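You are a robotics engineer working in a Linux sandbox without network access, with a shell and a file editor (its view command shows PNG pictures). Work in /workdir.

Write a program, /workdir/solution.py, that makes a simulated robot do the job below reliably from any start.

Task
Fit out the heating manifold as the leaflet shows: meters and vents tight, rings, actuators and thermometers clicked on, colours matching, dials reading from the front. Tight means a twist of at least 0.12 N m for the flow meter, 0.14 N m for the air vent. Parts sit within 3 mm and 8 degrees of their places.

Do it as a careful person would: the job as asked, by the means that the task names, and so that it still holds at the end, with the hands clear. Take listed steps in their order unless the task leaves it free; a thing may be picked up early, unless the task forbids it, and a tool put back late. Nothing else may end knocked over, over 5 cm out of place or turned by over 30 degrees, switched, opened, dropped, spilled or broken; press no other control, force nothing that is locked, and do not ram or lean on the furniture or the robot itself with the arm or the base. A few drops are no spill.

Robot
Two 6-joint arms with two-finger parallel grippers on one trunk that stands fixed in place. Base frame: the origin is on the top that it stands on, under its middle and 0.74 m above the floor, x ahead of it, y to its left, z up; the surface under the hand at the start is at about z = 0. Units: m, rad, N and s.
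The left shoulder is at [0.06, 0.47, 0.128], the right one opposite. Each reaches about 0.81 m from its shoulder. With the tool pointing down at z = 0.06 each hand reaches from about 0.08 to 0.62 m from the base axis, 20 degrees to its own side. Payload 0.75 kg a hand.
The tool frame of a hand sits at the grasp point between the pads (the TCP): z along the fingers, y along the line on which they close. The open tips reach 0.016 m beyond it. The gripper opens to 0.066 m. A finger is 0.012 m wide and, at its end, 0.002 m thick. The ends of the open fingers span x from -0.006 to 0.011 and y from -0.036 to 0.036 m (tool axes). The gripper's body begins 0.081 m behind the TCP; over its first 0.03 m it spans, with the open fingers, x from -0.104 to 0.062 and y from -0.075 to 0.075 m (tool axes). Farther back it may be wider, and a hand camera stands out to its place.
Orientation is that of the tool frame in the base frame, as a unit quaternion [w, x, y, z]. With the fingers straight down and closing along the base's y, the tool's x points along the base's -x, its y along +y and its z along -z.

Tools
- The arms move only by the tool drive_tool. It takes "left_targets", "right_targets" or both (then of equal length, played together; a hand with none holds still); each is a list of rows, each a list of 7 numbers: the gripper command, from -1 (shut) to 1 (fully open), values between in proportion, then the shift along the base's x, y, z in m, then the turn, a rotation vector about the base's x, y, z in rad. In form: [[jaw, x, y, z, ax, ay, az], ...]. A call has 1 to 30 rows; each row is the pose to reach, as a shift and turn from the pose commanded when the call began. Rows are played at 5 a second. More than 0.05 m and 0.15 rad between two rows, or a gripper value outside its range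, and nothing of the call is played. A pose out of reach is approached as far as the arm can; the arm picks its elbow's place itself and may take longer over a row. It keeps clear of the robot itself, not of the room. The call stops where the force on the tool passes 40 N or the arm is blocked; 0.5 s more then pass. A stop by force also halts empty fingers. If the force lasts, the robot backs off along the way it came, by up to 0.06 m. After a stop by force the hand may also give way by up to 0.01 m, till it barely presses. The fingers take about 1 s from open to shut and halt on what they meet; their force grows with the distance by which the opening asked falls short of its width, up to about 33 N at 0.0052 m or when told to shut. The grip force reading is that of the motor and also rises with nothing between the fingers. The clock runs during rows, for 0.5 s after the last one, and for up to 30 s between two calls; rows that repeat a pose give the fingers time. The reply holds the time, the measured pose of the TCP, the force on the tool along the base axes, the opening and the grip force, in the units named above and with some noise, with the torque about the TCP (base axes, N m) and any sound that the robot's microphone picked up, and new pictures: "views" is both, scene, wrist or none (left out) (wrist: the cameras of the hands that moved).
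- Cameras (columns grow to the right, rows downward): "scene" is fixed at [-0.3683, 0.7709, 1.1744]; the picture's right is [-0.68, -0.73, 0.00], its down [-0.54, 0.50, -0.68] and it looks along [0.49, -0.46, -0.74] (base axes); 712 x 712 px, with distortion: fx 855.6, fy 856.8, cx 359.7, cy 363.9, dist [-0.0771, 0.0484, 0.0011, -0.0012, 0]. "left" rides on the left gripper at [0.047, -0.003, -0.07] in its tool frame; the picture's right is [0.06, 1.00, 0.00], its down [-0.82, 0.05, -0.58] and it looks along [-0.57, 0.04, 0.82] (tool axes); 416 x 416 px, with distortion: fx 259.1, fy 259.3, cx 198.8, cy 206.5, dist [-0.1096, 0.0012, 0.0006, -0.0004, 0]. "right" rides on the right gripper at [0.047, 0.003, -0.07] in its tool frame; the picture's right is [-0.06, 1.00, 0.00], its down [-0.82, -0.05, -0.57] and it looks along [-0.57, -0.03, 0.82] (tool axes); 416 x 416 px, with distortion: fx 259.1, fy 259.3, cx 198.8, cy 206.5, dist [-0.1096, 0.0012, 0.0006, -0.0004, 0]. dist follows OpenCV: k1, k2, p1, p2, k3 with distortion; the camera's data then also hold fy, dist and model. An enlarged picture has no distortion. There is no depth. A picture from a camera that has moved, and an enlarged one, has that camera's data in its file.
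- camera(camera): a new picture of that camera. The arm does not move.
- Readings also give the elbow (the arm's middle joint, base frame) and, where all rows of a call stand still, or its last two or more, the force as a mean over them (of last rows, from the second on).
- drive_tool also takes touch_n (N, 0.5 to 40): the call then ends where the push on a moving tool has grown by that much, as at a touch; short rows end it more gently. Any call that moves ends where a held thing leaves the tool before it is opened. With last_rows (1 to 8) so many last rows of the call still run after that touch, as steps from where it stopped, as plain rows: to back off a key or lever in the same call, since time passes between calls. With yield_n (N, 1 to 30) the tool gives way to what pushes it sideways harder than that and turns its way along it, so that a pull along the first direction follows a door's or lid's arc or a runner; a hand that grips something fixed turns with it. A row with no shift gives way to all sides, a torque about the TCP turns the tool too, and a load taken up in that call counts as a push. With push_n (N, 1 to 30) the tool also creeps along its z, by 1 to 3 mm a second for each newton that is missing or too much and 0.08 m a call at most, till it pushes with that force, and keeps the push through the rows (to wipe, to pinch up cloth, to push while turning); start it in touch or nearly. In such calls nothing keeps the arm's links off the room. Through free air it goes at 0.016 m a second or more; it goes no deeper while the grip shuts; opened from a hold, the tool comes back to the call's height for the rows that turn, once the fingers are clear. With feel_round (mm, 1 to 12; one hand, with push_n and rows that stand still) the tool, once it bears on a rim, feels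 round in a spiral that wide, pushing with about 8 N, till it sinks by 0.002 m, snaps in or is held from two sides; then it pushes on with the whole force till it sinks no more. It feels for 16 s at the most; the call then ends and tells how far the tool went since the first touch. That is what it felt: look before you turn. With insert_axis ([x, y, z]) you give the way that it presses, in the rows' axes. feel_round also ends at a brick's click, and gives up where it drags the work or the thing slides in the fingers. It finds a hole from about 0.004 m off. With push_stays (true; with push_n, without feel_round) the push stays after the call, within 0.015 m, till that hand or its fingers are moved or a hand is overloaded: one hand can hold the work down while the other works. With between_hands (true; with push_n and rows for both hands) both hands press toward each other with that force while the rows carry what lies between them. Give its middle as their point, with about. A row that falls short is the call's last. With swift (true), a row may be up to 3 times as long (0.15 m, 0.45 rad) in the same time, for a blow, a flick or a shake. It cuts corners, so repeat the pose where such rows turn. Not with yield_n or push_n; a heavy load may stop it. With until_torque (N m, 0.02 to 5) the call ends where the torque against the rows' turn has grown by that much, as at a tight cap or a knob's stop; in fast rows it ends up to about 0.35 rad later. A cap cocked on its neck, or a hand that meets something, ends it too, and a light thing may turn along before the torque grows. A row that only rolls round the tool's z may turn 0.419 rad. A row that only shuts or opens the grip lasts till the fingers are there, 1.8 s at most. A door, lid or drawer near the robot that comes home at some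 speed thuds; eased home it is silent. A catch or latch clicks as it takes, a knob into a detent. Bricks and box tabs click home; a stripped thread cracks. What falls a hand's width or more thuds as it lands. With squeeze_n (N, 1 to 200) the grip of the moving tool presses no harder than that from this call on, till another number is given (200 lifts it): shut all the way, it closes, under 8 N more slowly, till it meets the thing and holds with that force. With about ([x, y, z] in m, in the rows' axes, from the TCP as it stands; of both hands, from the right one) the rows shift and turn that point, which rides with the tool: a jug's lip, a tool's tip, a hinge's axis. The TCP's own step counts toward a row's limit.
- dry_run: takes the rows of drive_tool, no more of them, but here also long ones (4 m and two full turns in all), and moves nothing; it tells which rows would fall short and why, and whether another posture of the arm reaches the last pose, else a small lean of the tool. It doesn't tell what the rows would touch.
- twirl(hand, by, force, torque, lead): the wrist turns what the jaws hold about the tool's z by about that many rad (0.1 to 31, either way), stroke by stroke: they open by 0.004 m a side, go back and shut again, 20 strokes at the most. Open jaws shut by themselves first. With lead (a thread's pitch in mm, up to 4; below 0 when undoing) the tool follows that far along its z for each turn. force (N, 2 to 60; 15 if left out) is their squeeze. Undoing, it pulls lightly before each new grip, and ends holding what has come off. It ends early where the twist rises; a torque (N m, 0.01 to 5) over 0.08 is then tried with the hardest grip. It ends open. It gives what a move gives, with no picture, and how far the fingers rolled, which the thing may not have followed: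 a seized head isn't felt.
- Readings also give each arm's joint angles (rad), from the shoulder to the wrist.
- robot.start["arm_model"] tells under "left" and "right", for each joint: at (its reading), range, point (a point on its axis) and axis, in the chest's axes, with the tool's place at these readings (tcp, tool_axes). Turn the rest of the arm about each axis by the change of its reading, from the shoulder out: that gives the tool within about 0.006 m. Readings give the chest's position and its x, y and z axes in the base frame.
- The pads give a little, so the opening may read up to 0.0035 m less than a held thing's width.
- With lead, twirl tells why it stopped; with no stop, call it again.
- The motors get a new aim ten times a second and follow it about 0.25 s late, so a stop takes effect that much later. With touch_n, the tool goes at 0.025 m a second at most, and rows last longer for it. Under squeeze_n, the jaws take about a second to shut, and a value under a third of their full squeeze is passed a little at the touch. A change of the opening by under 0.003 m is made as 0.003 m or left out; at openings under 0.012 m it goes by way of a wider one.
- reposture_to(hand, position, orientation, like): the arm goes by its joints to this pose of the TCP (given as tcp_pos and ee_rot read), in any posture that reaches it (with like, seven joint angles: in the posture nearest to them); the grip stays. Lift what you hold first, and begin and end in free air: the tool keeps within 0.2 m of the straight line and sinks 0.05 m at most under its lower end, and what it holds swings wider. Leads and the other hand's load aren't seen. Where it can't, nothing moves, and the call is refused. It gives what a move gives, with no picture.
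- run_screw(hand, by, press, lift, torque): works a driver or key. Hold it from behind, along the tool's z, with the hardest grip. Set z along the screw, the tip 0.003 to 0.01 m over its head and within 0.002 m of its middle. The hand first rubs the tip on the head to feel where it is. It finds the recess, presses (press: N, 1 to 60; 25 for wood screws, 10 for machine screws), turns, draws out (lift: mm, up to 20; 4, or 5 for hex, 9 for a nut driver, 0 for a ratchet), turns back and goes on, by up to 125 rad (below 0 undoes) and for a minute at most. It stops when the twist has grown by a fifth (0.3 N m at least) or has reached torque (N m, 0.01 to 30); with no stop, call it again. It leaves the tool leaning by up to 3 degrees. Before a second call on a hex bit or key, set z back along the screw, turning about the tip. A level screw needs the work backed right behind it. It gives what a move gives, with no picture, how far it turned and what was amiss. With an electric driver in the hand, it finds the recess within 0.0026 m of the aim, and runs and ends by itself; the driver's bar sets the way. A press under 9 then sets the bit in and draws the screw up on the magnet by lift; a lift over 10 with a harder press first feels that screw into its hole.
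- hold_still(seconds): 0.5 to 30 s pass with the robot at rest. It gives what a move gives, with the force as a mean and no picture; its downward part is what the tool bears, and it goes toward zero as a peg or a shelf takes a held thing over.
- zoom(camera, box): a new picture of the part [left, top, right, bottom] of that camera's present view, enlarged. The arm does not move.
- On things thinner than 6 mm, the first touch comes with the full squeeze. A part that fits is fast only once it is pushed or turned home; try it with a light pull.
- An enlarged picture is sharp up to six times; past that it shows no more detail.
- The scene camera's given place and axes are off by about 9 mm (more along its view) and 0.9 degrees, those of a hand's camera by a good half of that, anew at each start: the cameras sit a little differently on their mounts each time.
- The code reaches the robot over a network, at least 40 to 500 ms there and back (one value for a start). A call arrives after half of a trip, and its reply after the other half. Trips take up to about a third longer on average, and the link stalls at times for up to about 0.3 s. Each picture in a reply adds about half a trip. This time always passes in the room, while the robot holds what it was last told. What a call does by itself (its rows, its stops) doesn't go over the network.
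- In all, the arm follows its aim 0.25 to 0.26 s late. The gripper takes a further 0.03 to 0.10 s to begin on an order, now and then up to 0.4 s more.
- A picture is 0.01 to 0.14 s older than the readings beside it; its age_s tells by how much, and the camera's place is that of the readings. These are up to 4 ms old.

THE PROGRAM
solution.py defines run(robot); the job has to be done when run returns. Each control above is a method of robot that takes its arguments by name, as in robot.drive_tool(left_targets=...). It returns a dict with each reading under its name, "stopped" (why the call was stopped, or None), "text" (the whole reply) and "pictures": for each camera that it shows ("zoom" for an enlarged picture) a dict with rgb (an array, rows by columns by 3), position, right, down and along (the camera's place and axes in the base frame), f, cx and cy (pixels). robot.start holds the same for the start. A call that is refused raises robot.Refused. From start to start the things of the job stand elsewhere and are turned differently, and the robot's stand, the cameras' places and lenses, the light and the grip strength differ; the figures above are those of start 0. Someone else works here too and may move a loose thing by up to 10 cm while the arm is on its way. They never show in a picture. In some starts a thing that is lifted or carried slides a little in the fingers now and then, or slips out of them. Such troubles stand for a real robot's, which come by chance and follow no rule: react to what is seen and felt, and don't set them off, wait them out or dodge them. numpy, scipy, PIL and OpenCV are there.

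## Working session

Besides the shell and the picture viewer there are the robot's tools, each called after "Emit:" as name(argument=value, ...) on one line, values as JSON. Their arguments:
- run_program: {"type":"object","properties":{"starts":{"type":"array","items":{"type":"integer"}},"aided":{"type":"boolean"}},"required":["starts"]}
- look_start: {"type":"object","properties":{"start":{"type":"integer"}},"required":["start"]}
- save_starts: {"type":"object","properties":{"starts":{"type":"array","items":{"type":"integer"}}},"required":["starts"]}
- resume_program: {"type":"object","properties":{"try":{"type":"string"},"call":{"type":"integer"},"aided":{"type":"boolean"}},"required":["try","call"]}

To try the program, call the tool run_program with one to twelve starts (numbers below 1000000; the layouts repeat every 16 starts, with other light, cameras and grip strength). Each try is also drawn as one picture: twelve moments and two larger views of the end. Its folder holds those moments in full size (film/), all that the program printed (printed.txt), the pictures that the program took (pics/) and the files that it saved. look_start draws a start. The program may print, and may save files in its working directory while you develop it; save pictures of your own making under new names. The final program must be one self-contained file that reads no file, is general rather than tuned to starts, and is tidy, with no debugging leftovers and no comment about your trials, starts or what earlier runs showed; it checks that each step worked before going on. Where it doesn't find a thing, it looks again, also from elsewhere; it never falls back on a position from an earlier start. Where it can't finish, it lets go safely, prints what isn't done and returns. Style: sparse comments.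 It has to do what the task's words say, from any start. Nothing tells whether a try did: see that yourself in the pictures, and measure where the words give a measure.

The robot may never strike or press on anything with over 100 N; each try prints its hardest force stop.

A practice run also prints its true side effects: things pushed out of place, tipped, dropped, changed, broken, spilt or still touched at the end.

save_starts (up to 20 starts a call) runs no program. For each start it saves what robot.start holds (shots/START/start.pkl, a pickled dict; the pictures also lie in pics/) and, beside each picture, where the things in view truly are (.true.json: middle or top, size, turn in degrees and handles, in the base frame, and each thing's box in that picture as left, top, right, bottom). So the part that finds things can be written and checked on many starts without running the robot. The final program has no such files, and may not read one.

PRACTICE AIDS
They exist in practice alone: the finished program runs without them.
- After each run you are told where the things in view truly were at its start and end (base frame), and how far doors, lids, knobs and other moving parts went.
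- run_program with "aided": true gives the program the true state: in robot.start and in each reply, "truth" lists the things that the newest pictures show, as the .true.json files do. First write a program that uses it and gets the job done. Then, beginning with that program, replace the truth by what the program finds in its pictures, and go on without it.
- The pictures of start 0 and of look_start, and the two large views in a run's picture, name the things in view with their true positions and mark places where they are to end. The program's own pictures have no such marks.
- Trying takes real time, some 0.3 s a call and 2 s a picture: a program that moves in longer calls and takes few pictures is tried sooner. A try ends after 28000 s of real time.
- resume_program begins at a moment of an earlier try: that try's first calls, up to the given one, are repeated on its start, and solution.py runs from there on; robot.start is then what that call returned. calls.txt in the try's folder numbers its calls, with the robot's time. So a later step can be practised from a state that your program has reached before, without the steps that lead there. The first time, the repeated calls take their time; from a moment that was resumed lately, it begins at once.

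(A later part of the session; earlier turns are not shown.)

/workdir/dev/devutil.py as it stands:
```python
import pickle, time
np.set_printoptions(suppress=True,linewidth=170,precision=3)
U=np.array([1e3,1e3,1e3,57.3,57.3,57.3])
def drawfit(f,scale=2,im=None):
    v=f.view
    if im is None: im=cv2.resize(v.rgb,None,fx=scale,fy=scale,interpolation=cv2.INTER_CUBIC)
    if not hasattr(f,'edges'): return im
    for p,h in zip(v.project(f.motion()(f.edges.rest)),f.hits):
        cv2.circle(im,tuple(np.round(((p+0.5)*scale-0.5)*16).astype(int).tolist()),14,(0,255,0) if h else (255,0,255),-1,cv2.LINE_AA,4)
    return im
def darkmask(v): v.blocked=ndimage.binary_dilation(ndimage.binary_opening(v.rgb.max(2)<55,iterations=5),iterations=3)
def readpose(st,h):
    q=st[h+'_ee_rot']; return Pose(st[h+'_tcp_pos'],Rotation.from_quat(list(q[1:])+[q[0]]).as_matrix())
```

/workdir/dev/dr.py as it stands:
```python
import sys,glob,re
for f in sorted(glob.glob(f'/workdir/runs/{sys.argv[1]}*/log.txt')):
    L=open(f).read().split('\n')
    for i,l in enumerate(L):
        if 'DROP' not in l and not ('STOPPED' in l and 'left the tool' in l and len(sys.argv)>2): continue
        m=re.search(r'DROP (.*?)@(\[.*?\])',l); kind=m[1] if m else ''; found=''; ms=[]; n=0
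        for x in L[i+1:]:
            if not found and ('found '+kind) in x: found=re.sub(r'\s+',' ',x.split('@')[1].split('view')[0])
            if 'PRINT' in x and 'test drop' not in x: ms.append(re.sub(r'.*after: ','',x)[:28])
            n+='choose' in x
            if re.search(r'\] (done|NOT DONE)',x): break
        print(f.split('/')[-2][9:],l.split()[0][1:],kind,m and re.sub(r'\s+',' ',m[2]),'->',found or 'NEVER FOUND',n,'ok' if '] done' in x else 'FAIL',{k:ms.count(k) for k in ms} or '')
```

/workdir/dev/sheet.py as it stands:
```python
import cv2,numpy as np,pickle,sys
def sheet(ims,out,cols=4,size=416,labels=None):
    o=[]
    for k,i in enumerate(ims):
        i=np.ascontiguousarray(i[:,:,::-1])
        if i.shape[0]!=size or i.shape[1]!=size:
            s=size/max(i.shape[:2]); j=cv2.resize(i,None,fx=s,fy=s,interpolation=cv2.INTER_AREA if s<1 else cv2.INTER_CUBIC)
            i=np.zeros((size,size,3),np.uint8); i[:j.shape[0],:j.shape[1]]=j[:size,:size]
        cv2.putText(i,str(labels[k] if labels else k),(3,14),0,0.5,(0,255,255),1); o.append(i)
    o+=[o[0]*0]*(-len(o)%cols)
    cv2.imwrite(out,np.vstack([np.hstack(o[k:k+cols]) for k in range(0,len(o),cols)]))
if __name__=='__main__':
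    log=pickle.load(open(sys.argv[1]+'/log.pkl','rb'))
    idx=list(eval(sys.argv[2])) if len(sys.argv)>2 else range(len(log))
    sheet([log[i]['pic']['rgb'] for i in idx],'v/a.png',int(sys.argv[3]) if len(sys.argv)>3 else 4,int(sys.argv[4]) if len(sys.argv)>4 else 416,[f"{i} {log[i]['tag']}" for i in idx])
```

Emit:
run_program(starts=[1232,1234,1236,1238,1240,1242,1245,1247], aided=true)

```text
start 1232: the program ran to its end; ended at 605 s after 329 calls; force stops 0; side effects: none; picture: runs/040_start1232/film.png
truly, at the start (base frame, m): lock collar middle [0.21, 0.491, 0.006], turned 7.0 degrees; lock collar middle [0.506, 0.5, 0.006], turned 38.0 degrees; lock collar middle [0.073, 0.188, 0.006], turned 140.0 degrees; lock collar middle [0.163, 0.338, 0.006], turned -123.0 degrees; flow meter middle [0.337, 0.561, 0.05], turned -77.0 degrees; valve adapter ring middle [0.129, -0.108, 0.006], turned -89.0 degrees; yellow actuator middle [0.168, -0.322, 0.021], turned -29.0 degrees; flow meter middle [0.349, 0.509, 0.05], turned -77.0 degrees; valve adapter ring middle [0.177, -0.246, 0.006], turned -111.0 degrees; green actuator middle [0.405, -0.174, 0.026], turned -85.0 degrees; flow meter middle [0.36, 0.457, 0.05], turned -77.0 degrees; valve adapter ring middle [0.328, -0.179, 0.006], turned -124.0 degrees; orange actuator middle [0.446, -0.318, 0.026], turned -118.0 degrees; flow meter middle [0.372, 0.406, 0.05], turned -77.0 degrees; valve adapter ring middle [0.25, -0.255, 0.006], turned -63.0 degrees; purple actuator middle [0.47, -0.181, 0.026], turned -75.0 degrees
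truly, at the end (base frame, m): lock collar middle [0.21, 0.491, 0.006], turned 7.0 degrees; lock collar middle [0.506, 0.5, 0.006], turned 38.0 degrees; lock collar middle [0.073, 0.188, 0.006], turned 140.0 degrees; lock collar middle [0.168, 0.362, 0.006], turned -115.0 degrees; flow meter middle [0.337, 0.561, 0.05], turned -77.0 degrees; valve adapter ring middle [0.129, -0.108, 0.006], turned -89.0 degrees; yellow actuator middle [0.447, 0.57, 0.026], turned -20.0 degrees; flow meter middle [0.348, 0.509, 0.05], turned -77.0 degrees; valve adapter ring middle [0.176, -0.247, 0.006], turned -111.0 degrees; green actuator middle [0.127, 0.072, 0.026], turned -27.0 degrees; flow meter middle [0.36, 0.457, 0.05], turned -77.0 degrees; valve adapter ring middle [0.327, -0.182, 0.006], turned -124.0 degrees; orange actuator middle [0.147, 0.171, 0.026], turned -123.0 degrees; flow meter middle [0.167, 0.011, 0.032], turned -105.0 degrees; valve adapter ring middle [0.25, -0.255, 0.006], turned -63.0 degrees; purple actuator middle [0.47, -0.181, 0.026], turned -75.0 degrees
calls 329 pics 103 sim 605s real 618s cpu 125s mishaps 0 ok ok ok ok ok

start 1234: the program ran to its end; ended at 1842 s after 793 calls; force stops 0; side effects: none; picture: runs/040_start1234/film.png
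truly, at the start (base frame, m): lock collar middle [0.263, 0.373, 0.006], turned 156.0 degrees; lock collar middle [0.259, 0.269, 0.006], turned -166.0 degrees; lock collar middle [0.197, 0.245, 0.006], turned -73.0 degrees; lock collar middle [0.189, 0.533, 0.006], turned 108.0 degrees; flow meter middle [0.414, 0.468, 0.05], turned -91.0 degrees; valve adapter ring middle [0.178, -0.217, 0.006], turned -99.0 degrees; yellow actuator middle [0.13, -0.297, 0.026], turned -125.0 degrees; flow meter middle [0.414, 0.415, 0.05], turned -91.0 degrees; valve adapter ring middle [0.276, -0.345, 0.006], turned -88.0 degrees; green actuator middle [0.376, -0.218, 0.021], turned 11.0 degrees; flow meter middle [0.413, 0.362, 0.05], turned -91.0 degrees; valve adapter ring middle [0.269, -0.21, 0.006], turned -80.0 degrees; orange actuator middle [0.372, -0.404, 0.021], turned 59.0 degrees; flow meter middle [0.412, 0.309, 0.05], turned -91.0 degrees; valve adapter ring middle [0.305, -0.275, 0.006], turned -110.0 degrees; purple actuator middle [0.393, -0.29, 0.026], turned -105.0 degrees
truly, at the end (base frame, m): lock collar middle [0.263, 0.373, 0.006], turned 156.0 degrees; lock collar middle [0.259, 0.269, 0.006], turned -166.0 degrees; lock collar middle [0.197, 0.245, 0.006], turned -73.0 degrees; flow meter middle [0.414, 0.468, 0.05], turned -91.0 degrees; valve adapter ring middle [0.178, -0.217, 0.006], turned -99.0 degrees; yellow actuator middle [0.374, -0.539, 0.021], turned -105.0 degrees; flow meter middle [0.413, 0.415, 0.05], turned -91.0 degrees; valve adapter ring middle [0.275, -0.347, 0.006], turned -87.0 degrees; green actuator middle [0.126, -0.093, 0.026], turned -108.0 degrees; flow meter middle [0.412, 0.362, 0.05], turned -91.0 degrees; valve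 adapter ring middle [0.172, -0.259, 0.006], turned -84.0 degrees; orange actuator middle [0.366, -0.409, 0.026], turned 150.0 degrees; flow meter middle [0.12, 0.086, 0.032], turned -77.0 degrees; valve adapter ring middle [0.301, -0.274, 0.006], turned -107.0 degrees; purple actuator middle [0.393, -0.29, 0.026], turned -105.0 degrees; air vent middle [0.354, 0.468, 0.047], turned -91.0 degrees
calls 793 pics 361 sim 1841s real 1650s cpu 414s mishaps 6 ok ok ok ok FAIL

start 1236: the program ran to its end; ended at 592 s after 269 calls; force stops 0; side effects: none; picture: runs/040_start1236/film.png
truly, at the start (base frame, m): lock collar middle [0.524, 0.462, 0.006], turned 42.0 degrees; lock collar middle [0.173, 0.29, 0.006], turned 76.0 degrees; lock collar middle [0.191, 0.146, 0.006], turned 160.0 degrees; flow meter middle [0.357, 0.435, 0.05], turned -108.0 degrees; valve adapter ring middle [0.167, -0.209, 0.006], turned -96.0 degrees; yellow actuator middle [0.209, -0.406, 0.026], turned -97.0 degrees; flow meter middle [0.341, 0.384, 0.05], turned -108.0 degrees; valve adapter ring middle [0.189, -0.314, 0.006], turned -115.0 degrees; green actuator middle [0.377, -0.279, 0.026], turned -78.0 degrees; flow meter middle [0.325, 0.334, 0.05], turned -108.0 degrees; valve adapter ring middle [0.314, -0.287, 0.006], turned -86.0 degrees; orange actuator middle [0.37, -0.438, 0.026], turned -108.0 degrees; flow meter middle [0.308, 0.284, 0.05], turned -108.0 degrees; valve adapter ring middle [0.317, -0.361, 0.006], turned -72.0 degrees; purple actuator middle [0.46, -0.374, 0.026], turned -75.0 degrees; air vent middle [0.3, 0.453, 0.047], turned -108.0 degrees
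truly, at the end (base frame, m): lock collar middle [0.524, 0.462, 0.006], turned 42.0 degrees; lock collar middle [0.146, 0.247, 0.006], turned 79.0 degrees; lock collar middle [0.191, 0.146, 0.006], turned 160.0 degrees; flow meter middle [0.357, 0.435, 0.05], turned -108.0 degrees; valve adapter ring middle [0.167, -0.209, 0.006], turned -96.0 degrees; yellow actuator middle [0.115, -0.089, 0.026], turned -19.0 degrees; flow meter middle [0.341, 0.385, 0.05], turned -108.0 degrees; green actuator middle [0.331, -0.553, 0.026], turned -106.0 degrees; flow meter middle [0.325, 0.334, 0.05], turned -108.0 degrees; orange actuator middle [0.431, -0.492, 0.026], turned -10.0 degrees; flow meter middle [0.495, -0.576, 0.032], turned 91.0 degrees; purple actuator middle [0.46, -0.374, 0.026], turned -75.0 degrees; air vent middle [0.3, 0.453, 0.047], turned -108.0 degrees; red thermometer middle [0.268, 0.353, 0.024], turned -108.0 degrees; air vent middle [0.421, 0.562, 0.014], turned 105.0 degrees; blue thermometer middle [0.251, 0.302, 0.024], turned -108.0 degrees
calls 269 pics 75 sim 592s real 554s cpu 95s mishaps 0 ok ok ok ok ok

start 1238: the program ran to its end; ended at 1727 s after 811 calls; force stops 0; side effects: none; picture: runs/040_start1238/film.png
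truly, at the start (base frame, m): lock collar middle [0.413, 0.526, 0.006], turned 43.0 degrees; lock collar middle [0.431, 0.633, 0.006], turned 39.0 degrees; lock collar middle [0.12, 0.589, 0.006], turned -148.0 degrees; lock collar middle [0.164, 0.779, 0.006], turned 89.0 degrees; flow meter middle [0.268, 0.643, 0.05], turned -81.0 degrees; valve adapter ring middle [0.118, 0.016, 0.006], turned -108.0 degrees; yellow actuator middle [0.092, -0.162, 0.026], turned -122.0 degrees; flow meter middle [0.276, 0.59, 0.05], turned -81.0 degrees; valve adapter ring middle [0.171, -0.133, 0.006], turned 26.0 degrees; green actuator middle [0.441, -0.009, 0.026], turned -118.0 degrees; flow meter middle [0.283, 0.538, 0.05], turned -81.0 degrees; valve adapter ring middle [0.195, -0.029, 0.006], turned -93.0 degrees; orange actuator middle [0.199, -0.213, 0.021], turned 81.0 degrees; flow meter middle [0.291, 0.485, 0.05], turned -81.0 degrees; valve adapter ring middle [0.246, -0.085, 0.006], turned -76.0 degrees; purple actuator middle [0.402, -0.107, 0.026], turned -94.0 degrees
truly, at the end (base frame, m): lock collar middle [0.413, 0.526, 0.006], turned 43.0 degrees; lock collar middle [0.431, 0.633, 0.006], turned 39.0 degrees; lock collar middle [0.12, 0.589, 0.006], turned -148.0 degrees; lock collar middle [0.164, 0.779, 0.006], turned 89.0 degrees; flow meter middle [0.268, 0.642, 0.05], turned -82.0 degrees; valve adapter ring middle [0.118, 0.016, 0.006], turned -108.0 degrees; yellow actuator middle [0.333, -0.315, 0.021], turned -60.0 degrees; flow meter middle [0.275, 0.59, 0.05], turned -82.0 degrees; valve adapter ring middle [0.169, -0.135, 0.006], turned 27.0 degrees; green actuator middle [0.31, -0.171, 0.021], turned -135.0 degrees; flow meter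 middle [0.283, 0.538, 0.05], turned -82.0 degrees; valve adapter ring middle [0.195, -0.029, 0.006], turned -93.0 degrees; orange actuator middle [0.086, 0.19, 0.026], turned 54.0 degrees; flow meter middle [0.362, 0.572, 0.032], turned -132.0 degrees; valve adapter ring middle [0.246, -0.085, 0.006], turned -76.0 degrees; purple actuator middle [0.402, -0.107, 0.026], turned -94.0 degrees
calls 811 pics 351 sim 1727s real 1582s cpu 380s mishaps 7 ok ok ok ok FAIL

start 1240: the program ran to its end; ended at 1655 s after 799 calls; force stops 0; side effects: none; picture: runs/040_start1240/film.png
truly, at the start (base frame, m): lock collar middle [0.339, 0.302, 0.006], turned 61.0 degrees; lock collar middle [0.181, 0.197, 0.006], turned 52.0 degrees; lock collar middle [0.439, 0.423, 0.006], turned 6.0 degrees; lock collar middle [0.129, 0.012, 0.006], turned -141.0 degrees; flow meter middle [0.364, 0.548, 0.05], turned -99.0 degrees; valve adapter ring middle [0.189, -0.168, 0.006], turned 174.0 degrees; yellow actuator middle [0.139, -0.326, 0.026], turned -108.0 degrees; flow meter middle [0.356, 0.495, 0.05], turned -99.0 degrees; valve adapter ring middle [0.128, -0.131, 0.006], turned -60.0 degrees; green actuator middle [0.367, -0.16, 0.026], turned -99.0 degrees; flow meter middle [0.347, 0.443, 0.05], turned -99.0 degrees; valve adapter ring middle [0.292, -0.157, 0.006], turned -105.0 degrees; orange actuator middle [0.307, -0.318, 0.026], turned -101.0 degrees; flow meter middle [0.339, 0.39, 0.05], turned -99.0 degrees; valve adapter ring middle [0.24, -0.258, 0.006], turned -106.0 degrees; purple actuator middle [0.383, -0.275, 0.021], turned 177.0 degrees
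truly, at the end (base frame, m): lock collar middle [0.339, 0.302, 0.006], turned 61.0 degrees; lock collar middle [0.178, 0.189, 0.006], turned 52.0 degrees; lock collar middle [0.439, 0.423, 0.006], turned 6.0 degrees; lock collar middle [0.129, 0.012, 0.006], turned -141.0 degrees; flow meter middle [0.364, 0.548, 0.05], turned -99.0 degrees; valve adapter ring middle [0.199, -0.167, 0.006], turned 173.0 degrees; yellow actuator middle [0.121, -0.051, 0.026], turned 33.0 degrees; flow meter middle [0.356, 0.495, 0.05], turned -99.0 degrees; valve adapter ring middle [0.118, -0.152, 0.006], turned -63.0 degrees; green actuator middle [0.105, 0.12, 0.026], turned 75.0 degrees; flow meter middle [0.348, 0.443, 0.05], turned -99.0 degrees; valve adapter ring middle [0.292, -0.157, 0.006], turned -105.0 degrees; orange actuator middle [0.34, -0.401, 0.026], turned -128.0 degrees; flow meter middle [0.49, 0.536, 0.032], turned -143.0 degrees; valve adapter ring middle [0.24, -0.259, 0.006], turned -106.0 degrees; purple actuator middle [0.383, -0.275, 0.021], turned 177.0 degrees
calls 799 pics 362 sim 1655s real 1515s cpu 358s mishaps 6 ok ok ok ok FAIL

start 1242: the program ran to its end; ended at 2364 s after 1017 calls; force stops 0; side effects: none; picture: runs/040_start1242/film.png
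truly, at the start (base frame, m): lock collar middle [0.132, 0.29, 0.006], turned 100.0 degrees; lock collar middle [0.151, 0.08, 0.006], turned 166.0 degrees; lock collar middle [0.239, 0.393, 0.006], turned 17.0 degrees; lock collar middle [0.428, 0.162, 0.006], turned -99.0 degrees; flow meter middle [0.417, 0.499, 0.05], turned -87.0 degrees; valve adapter ring middle [0.143, -0.109, 0.006], turned -58.0 degrees; yellow actuator middle [0.262, -0.39, 0.026], turned -94.0 degrees; flow meter middle [0.42, 0.446, 0.05], turned -87.0 degrees; valve adapter ring middle [0.168, -0.301, 0.006], turned -51.0 degrees; green actuator middle [0.447, -0.21, 0.026], turned -61.0 degrees; flow meter middle [0.422, 0.393, 0.05], turned -87.0 degrees; valve adapter ring middle [0.307, -0.205, 0.006], turned -89.0 degrees; orange actuator middle [0.42, -0.401, 0.026], turned -86.0 degrees; flow meter middle [0.425, 0.34, 0.05], turned -87.0 degrees; valve adapter ring middle [0.298, -0.281, 0.006], turned 94.0 degrees; purple actuator middle [0.426, -0.318, 0.026], turned -89.0 degrees
truly, at the end (base frame, m): lock collar middle [0.132, 0.29, 0.006], turned 100.0 degrees; lock collar middle [0.151, 0.08, 0.006], turned 166.0 degrees; lock collar middle [0.239, 0.393, 0.006], turned 17.0 degrees; lock collar middle [0.428, 0.162, 0.006], turned -99.0 degrees; flow meter middle [0.416, 0.499, 0.05], turned -87.0 degrees; valve adapter ring middle [0.143, -0.109, 0.006], turned -58.0 degrees; yellow actuator middle [0.156, -0.049, 0.026], turned -62.0 degrees; flow meter middle [0.419, 0.446, 0.05], turned -87.0 degrees; valve adapter ring middle [0.175, -0.298, 0.006], turned -52.0 degrees; green actuator middle [0.16, -0.332, 0.021], turned -124.0 degrees; flow meter middle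 [0.422, 0.393, 0.05], turned -87.0 degrees; valve adapter ring middle [0.307, -0.205, 0.006], turned -89.0 degrees; orange actuator middle [0.345, -0.417, 0.026], turned 5.0 degrees; flow meter middle [0.122, 0.189, 0.032], turned -22.0 degrees; valve adapter ring middle [0.298, -0.281, 0.006], turned 94.0 degrees; purple actuator middle [0.426, -0.318, 0.026], turned -89.0 degrees
calls 1017 pics 446 sim 2364s real 2009s cpu 439s mishaps 6 ok FAIL ok ok ok

start 1245: the program ran to its end; ended at 493 s after 283 calls; force stops 0; side effects: none; picture: runs/040_start1245/film.png
truly, at the start (base frame, m): lock collar middle [0.44, 0.226, 0.006], turned 83.0 degrees; lock collar middle [0.468, 0.572, 0.006], turned 81.0 degrees; lock collar middle [0.388, 0.631, 0.006], turned -78.0 degrees; lock collar middle [0.431, 0.483, 0.006], turned -88.0 degrees; flow meter middle [0.34, 0.523, 0.05], turned -94.0 degrees; valve adapter ring middle [0.197, -0.185, 0.006], turned -94.0 degrees; yellow actuator middle [0.179, -0.318, 0.026], turned -89.0 degrees; flow meter middle [0.337, 0.47, 0.05], turned -94.0 degrees; valve adapter ring middle [0.223, -0.258, 0.006], turned -96.0 degrees; green actuator middle [0.431, -0.171, 0.026], turned -117.0 degrees; flow meter middle [0.333, 0.417, 0.05], turned -94.0 degrees; valve adapter ring middle [0.288, -0.188, 0.006], turned -109.0 degrees; orange actuator middle [0.271, -0.36, 0.026], turned -115.0 degrees; flow meter middle [0.33, 0.364, 0.05], turned -94.0 degrees; valve adapter ring middle [0.313, -0.26, 0.006], turned -109.0 degrees; purple actuator middle [0.464, -0.245, 0.026], turned -54.0 degrees
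truly, at the end (base frame, m): lock collar middle [0.44, 0.226, 0.006], turned 83.0 degrees; lock collar middle [0.388, 0.631, 0.006], turned -78.0 degrees; lock collar middle [0.431, 0.483, 0.006], turned -88.0 degrees; flow meter middle [0.34, 0.523, 0.05], turned -94.0 degrees; valve adapter ring middle [0.197, -0.185, 0.006], turned -94.0 degrees; yellow actuator middle [0.135, -0.052, 0.026], turned 144.0 degrees; flow meter middle [0.337, 0.47, 0.05], turned -94.0 degrees; valve adapter ring middle [0.222, -0.255, 0.006], turned -96.0 degrees; green actuator middle [0.136, 0.046, 0.026], turned 87.0 degrees; flow meter middle [0.333, 0.417, 0.05], turned -94.0 degrees; valve adapter ring middle [0.288, -0.188, 0.006], turned -109.0 degrees; orange actuator middle [0.354, -0.41, 0.026], turned -4.0 degrees; flow meter middle [0.115, 0.186, 0.032], turned -39.0 degrees; valve adapter ring middle [0.335, -0.288, 0.006], turned -102.0 degrees; purple actuator middle [0.464, -0.245, 0.026], turned -54.0 degrees; air vent middle [0.28, 0.526, 0.047], turned -94.0 degrees
calls 283 pics 91 sim 493s real 472s cpu 83s mishaps 0 ok ok ok ok ok

start 1247: the program ran to its end; ended at 463 s after 268 calls; force stops 0; side effects: none; picture: runs/040_start1247/film.png
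truly, at the start (base frame, m): lock collar middle [0.425, 0.602, 0.006], turned 156.0 degrees; lock collar middle [0.488, 0.385, 0.006], turned 40.0 degrees; lock collar middle [0.333, 0.613, 0.006], turned 149.0 degrees; lock collar middle [0.162, 0.155, 0.006], turned -97.0 degrees; flow meter middle [0.389, 0.481, 0.05], turned -126.0 degrees; valve adapter ring middle [0.153, -0.108, 0.006], turned -124.0 degrees; flow meter middle [0.358, 0.438, 0.05], turned -126.0 degrees; valve adapter ring middle [0.188, -0.221, 0.006], turned -125.0 degrees; green actuator middle [0.368, -0.159, 0.026], turned -94.0 degrees; flow meter middle [0.327, 0.396, 0.05], turned -126.0 degrees; valve adapter ring middle [0.297, -0.168, 0.006], turned -127.0 degrees; orange actuator middle [0.447, -0.329, 0.026], turned -66.0 degrees; flow meter middle [0.296, 0.353, 0.05], turned -126.0 degrees; valve adapter ring middle [0.286, -0.289, 0.006], turned -57.0 degrees; purple actuator middle [0.371, -0.27, 0.026], turned -95.0 degrees; air vent middle [0.34, 0.517, 0.047], turned -126.0 degrees
truly, at the end (base frame, m): lock collar middle [0.425, 0.602, 0.006], turned 156.0 degrees; lock collar middle [0.488, 0.385, 0.006], turned 40.0 degrees; lock collar middle [0.333, 0.613, 0.006], turned 149.0 degrees; lock collar middle [0.162, 0.155, 0.006], turned -97.0 degrees; flow meter middle [0.389, 0.481, 0.05], turned -126.0 degrees; valve adapter ring middle [0.151, -0.109, 0.006], turned -124.0 degrees; yellow actuator middle [0.128, 0.072, 0.026], turned -39.0 degrees; flow meter middle [0.358, 0.439, 0.05], turned -126.0 degrees; valve adapter ring middle [0.188, -0.221, 0.006], turned -125.0 degrees; green actuator middle [0.15, -0.01, 0.026], turned -150.0 degrees; flow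 meter middle [0.327, 0.396, 0.05], turned -126.0 degrees; valve adapter ring middle [0.297, -0.168, 0.006], turned -127.0 degrees; orange actuator middle [0.329, -0.392, 0.026], turned 77.0 degrees; flow meter middle [0.112, 0.247, 0.032], turned -10.0 degrees; valve adapter ring middle [0.283, -0.284, 0.006], turned -56.0 degrees; purple actuator middle [0.373, -0.27, 0.026], turned -95.0 degrees
calls 268 pics 80 sim 463s real 469s cpu 85s mishaps 0 ok ok ok ok ok
```

```bash
cd /workdir; grep -E "SHOVE|PRINT|STOPPED|REFUSED|Traceback" runs/040*/log.txt | cut -c1-220; python dev/dr.py 040 | cut -c1-200
```

```text
runs/040_start1234/log.txt:[110 228s] SHOVE green actuator@[ 383.9 -251.4   21. ] tilt 90 R [ 395.6 -245.2   30.9] yaw 270 tilt 11 q [ 0.66  0.48  1.58 -0.2   1.22  2.3 ] [-46.5 -11.7   0. ] cost 2.5
runs/040_start1234/log.txt:[307 636s] SHOVE air vent@[307.5 257.   13.8] tilt 90 impossible
runs/040_start1234/log.txt:[307 636s] PRINT Trying again after: no air vent can be taken
runs/040_start1234/log.txt:[313 644s] SHOVE air vent@[307.4 257.3  13.9] tilt 90 impossible
runs/040_start1234/log.txt:[313 644s] PRINT Trying again after: no air vent can be taken
runs/040_start1234/log.txt:[431 942s] PRINT Trying again after: no air vent can be taken
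runs/040_start1234/log.txt:[550 1236s] PRINT Trying again after: no air vent can be taken
runs/040_start1234/log.txt:[670 1527s] PRINT Trying again after: no air vent can be taken
runs/040_start1234/log.txt:[789 1830s] PRINT Trying again after: no air vent can be taken
runs/040_start1238/log.txt:[83 159s] PRINT Trying again after: the yellow actuator is not where it was seen
runs/040_start1238/log.txt:[294 524s] SHOVE air vent@[271.6 423.1  13.9] tilt 90 L [259.8 424.2  25.8] yaw 270 tilt 11 q [-0.04 -0.29  2.64  0.31  0.82 -1.78] [86.6 15.8  0. ] cost 8.1
runs/040_start1238/log.txt:[297 529s] SHOVE air vent@[273.1 421.6  13.7] tilt 90 L [262.2 422.2  25.7] yaw 75 tilt 11 q [-0.02 -0.24  2.6   0.29  0.86  1.13] [86.  18.6  0. ] cost 10.5
runs/040_start1238/log.txt:[301 540s] PRINT Trying again after: the air vent is not where it was seen
runs/040_start1238/log.txt:[320 578s] SHOVE air vent@[271.6 425.4  13.8] tilt 90 L [259.7 424.   26.1] yaw 240 tilt 0 q [ 0.17 -0.29  2.63  0.03  0.82 -1.9 ] [87.4 10.4  0. ] cost 9.6
runs/040_start1238/log.txt:[325 589s] SHOVE air vent@[271.6 424.1  13.9] tilt 90 L [259.8 425.3  25.9] yaw 90 tilt 11 q [-0.05 -0.29  2.64  0.31  0.82  1.35] [86.7 14.9  0. ] cost 10.5
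runs/040_start1238/log.txt:[329 603s] PRINT Trying again after: the air vent is not where it was seen
runs/040_start1238/log.txt:[450 898s] PRINT Trying again after: no air vent can be taken
runs/040_start1238/log.txt:[570 1175s] PRINT Trying again after: no air vent can be taken
runs/040_start1238/log.txt:[691 1452s] PRINT Trying again after: no air vent can be taken
runs/040_start1238/log.txt:[807 1720s] PRINT Trying again after: no air vent can be taken
runs/040_start1240/log.txt:[282 517s] SHOVE air vent@[199.9 549.9  14. ] tilt 90 impossible
runs/040_start1240/log.txt:[282 517s] PRINT Trying again after: no air vent can be taken
runs/040_start1240/log.txt:[298 528s] SHOVE air vent@[199.5 550.3  13.9] tilt 90 impossible
runs/040_start1240/log.txt:[298 528s] PRINT Trying again after: no air vent can be taken
runs/040_start1240/log.txt:[419 810s] PRINT Trying again after: no air vent can be taken
runs/040_start1240/log.txt:[543 1084s] PRINT Trying again after: no air vent can be taken
runs/040_start1240/log.txt:[671 1375s] PRINT Trying again after: no air vent can be taken
runs/040_start1240/log.txt:[795 1649s] PRINT Trying again after: no air vent can be taken
runs/040_start1242/log.txt:[298 638s] PRINT Trying again after: no green actuator can be taken
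runs/040_start1242/log.txt:[419 944s] PRINT Trying again after: no green actuator can be taken
runs/040_start1242/log.txt:[529 1230s] PRINT Trying again after: no green actuator can be taken
runs/040_start1242/log.txt:[655 1549s] PRINT Trying again after: no green actuator can be taken
runs/040_start1242/log.txt:[779 1849s] PRINT Trying again after: no green actuator can be taken
runs/040_start1242/log.txt:[903 2151s] PRINT Trying again after: no green actuator can be taken
1232 147 yellow actuator [206.1 208.7 17.5] -> [210.4 203.5 21.1] tilt 90  1 ok 
1232 184 green actuator [ 333.2 -150.1 30.9] -> [ 351.6 -154.3 0.1] tilt 0  1 ok 
1232 217 orange actuator [ 228.6 -252.2 18.2] -> [ 233.1 -256.2 21.1] tilt 90  1 ok 
1232 263 flow meter [161.7 301.8 18.3] -> [176.5 299.7 13.9] tilt 94  1 ok 
1232 302 air vent [295.7 337.7 16. ] -> [256.6 352. 0. ] tilt 0  2 ok 
1234 83 yellow actuator [ 260.1 -190.8 30.7] -> [ 271.2 -199.5 21. ] tilt 90  1 ok 
1234 150 green actuator [ 253.7 -320.7 18.8] -> [ 252.2 -324.8 20.7] tilt 90  1 ok 
1234 207 orange actuator [ 267.3 -317.9 18.5] -> [ 270.3 -320. 21.1] tilt 90  1 ok 
1234 241 flow meter [183.4 493.7 7.4] -> [198.1 514.8 14. ] tilt 94  1 ok 
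1234 301 air vent [298.5 258. 24.5] -> [307.5 257. 13.8] tilt 90  6 FAIL {'no air vent can be taken': 6}
1236 89 yellow actuator [ 273.2 -221.8 27.8] -> [ 262.8 -227.7 21. ] tilt 90  1 ok 
1236 129 green actuator [ 113. -189.6 18.9] -> [ 108. -189.9 21.1] tilt 90  1 ok 
1236 162 orange actuator [ 237.8 -223.2 25.7] -> [ 251.5 -215.7 21. ] tilt 90  1 ok 
1236 199 flow meter [197.5 315.7 26.2] -> [181.1 278.5 13.9] tilt 94  1 ok 
1236 242 air vent [155.5 332.3 24.1] -> [150.1 326.6 13.8] tilt 90  1 ok 
1238 108 yellow actuator [ 165.3 -251.4 25.6] -> [ 164.3 -248. 21. ] tilt 90  1 ok 
1238 141 green actuator [ 243. -135.5 20.2] -> [ 247.1 -144.7 21.1] tilt 90  2 ok 
1238 209 orange actuator [ 219.1 -127.3 19.8] -> [ 223.6 -130.7 21.2] tilt 90  1 ok 
1238 255 flow meter [210.3 754.1 9. ] -> [207. 780.3 13.9] tilt 94  1 ok 
1238 287 air vent [272.8 434.3 24.8] -> [271.6 423.1 13.9] tilt 90  8 FAIL {'the air vent is not where it': 2, 'no air vent can be taken': 4}
1240 118 yellow actuator [ 112.2 -154.4 18.4] -> [ 114.6 -151.5 21.2] tilt 90  1 ok 
1240 156 green actuator [132.2 -75. 31.9] -> [121.9 -91.9 0.1] tilt 0  1 ok 
1240 195 orange actuator [ 211.3 -205.3 17.6] -> [ 213.2 -205.3 21.3] tilt 90  1 ok 
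1240 228 flow meter [214.8 235.1 27.3] -> [162.6 300.9 13.9] tilt 94  1 ok 
1240 266 air vent [251.3 547.3 17.6] -> [199.9 549.9 14. ] tilt 90  6 FAIL {'no air vent can be taken': 6}
1242 129 yellow actuator [ 128.6 -291.1 26.7] -> [ 130.8 -285.4 21.1] tilt 90  1 ok 
1242 179 green actuator [ 126.4 -328.4 25.2] -> NEVER FOUND 6 FAIL {'no green actuator can be tak': 6}
1242 919 orange actuator [ 262.6 -191.7 17.3] -> [ 269.2 -199.9 21.1] tilt 90  1 ok 
1242 954 flow meter [203.4 227.4 9.4] -> [172.6 225.4 13.9] tilt 94  1 ok 
1242 989 air vent [106.5 312.8 16.2] -> [116.6 306.4 13.8] tilt 90  1 ok 
1245 95 yellow actuator [ 240.2 -198.4 17.5] -> [ 236.6 -198.4 21.3] tilt 90  1 ok 
1245 136 green actuator [ 304. -235.6 14.5] -> [ 286.7 -240.9 0.1] tilt 0  1 ok 
1245 174 orange actuator [ 204.4 -283.7 19.2] -> [ 208.5 -292.2 21.3] tilt 90  1 ok 
1245 212 flow meter [218.6 300. 8.9] -> [183.5 296. 14. ] tilt 94  1 ok 
1245 254 air vent [188.2 272.6 7.4] -> [185.4 275.9 13.8] tilt 90  1 ok 
1247 88 yellow actuator [171.4 -90.5 18.5] -> [170.1 -89.5 21. ] tilt 90  1 ok 
1247 123 green actuator [ 316.9 -287.4 16.1] -> [ 326.5 -295. 0. ] tilt 0  1 ok 
1247 169 orange actuator [ 291.8 -332.4 19.1] -> [ 290.1 -345.9 21. ] tilt 90  1 ok 
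1247 207 flow meter [229.4 277.3 7.6] -> [196.1 278.2 13.9] tilt 94  1 ok 
1247 244 air vent [215.2 282.5 16.1] -> [201.2 281. 13.9] tilt 90  1 ok 
```

```bash
cd /workdir; ls; wc -l src/*; cat build.py; ls runs | tail -20
```

```text
build.py
dev
exp
old
pics
runs
shots
solution.py
src
start0
v
   256 src/a_geom.py
   232 src/b_fit.py
   145 src/c_models.py
   391 src/d_arm.py
   351 src/e_world.py
   297 src/f_plan.py
   489 src/g_job.py
  2161 total
#!/usr/bin/env python
"""build.py [exp/foo.py] : dev build;  build.py --final : plain concatenation"""
import sys,glob
src=''.join(open(f).read() for f in sorted(glob.glob('/workdir/src/[a-z]_*.py')))
if '--final' not in sys.argv:
    src+='\n\n'+open('/workdir/dev/sheet.py').read().split("if __name__")[0]+open('/workdir/dev/devutil.py').read()+'\n'+open('/workdir/dev/harness.py').read()
    for f in sys.argv[1:]: src+='\n\n'+open(f).read()
compile(src,'solution.py','exec')
open('/workdir/solution.py','w').write(src); print(len(src.splitlines()),'lines')
039_start1216
039_start1218
039_start1219
039_start1222
039_start1223
039_start1224
039_start1225
039_start1226
039_start1227
039_start1228
039_start1230
039_start1231
040_start1232
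040_start1234
040_start1236
040_start1238
040_start1240
040_start1242
040_start1245
040_start1247
```

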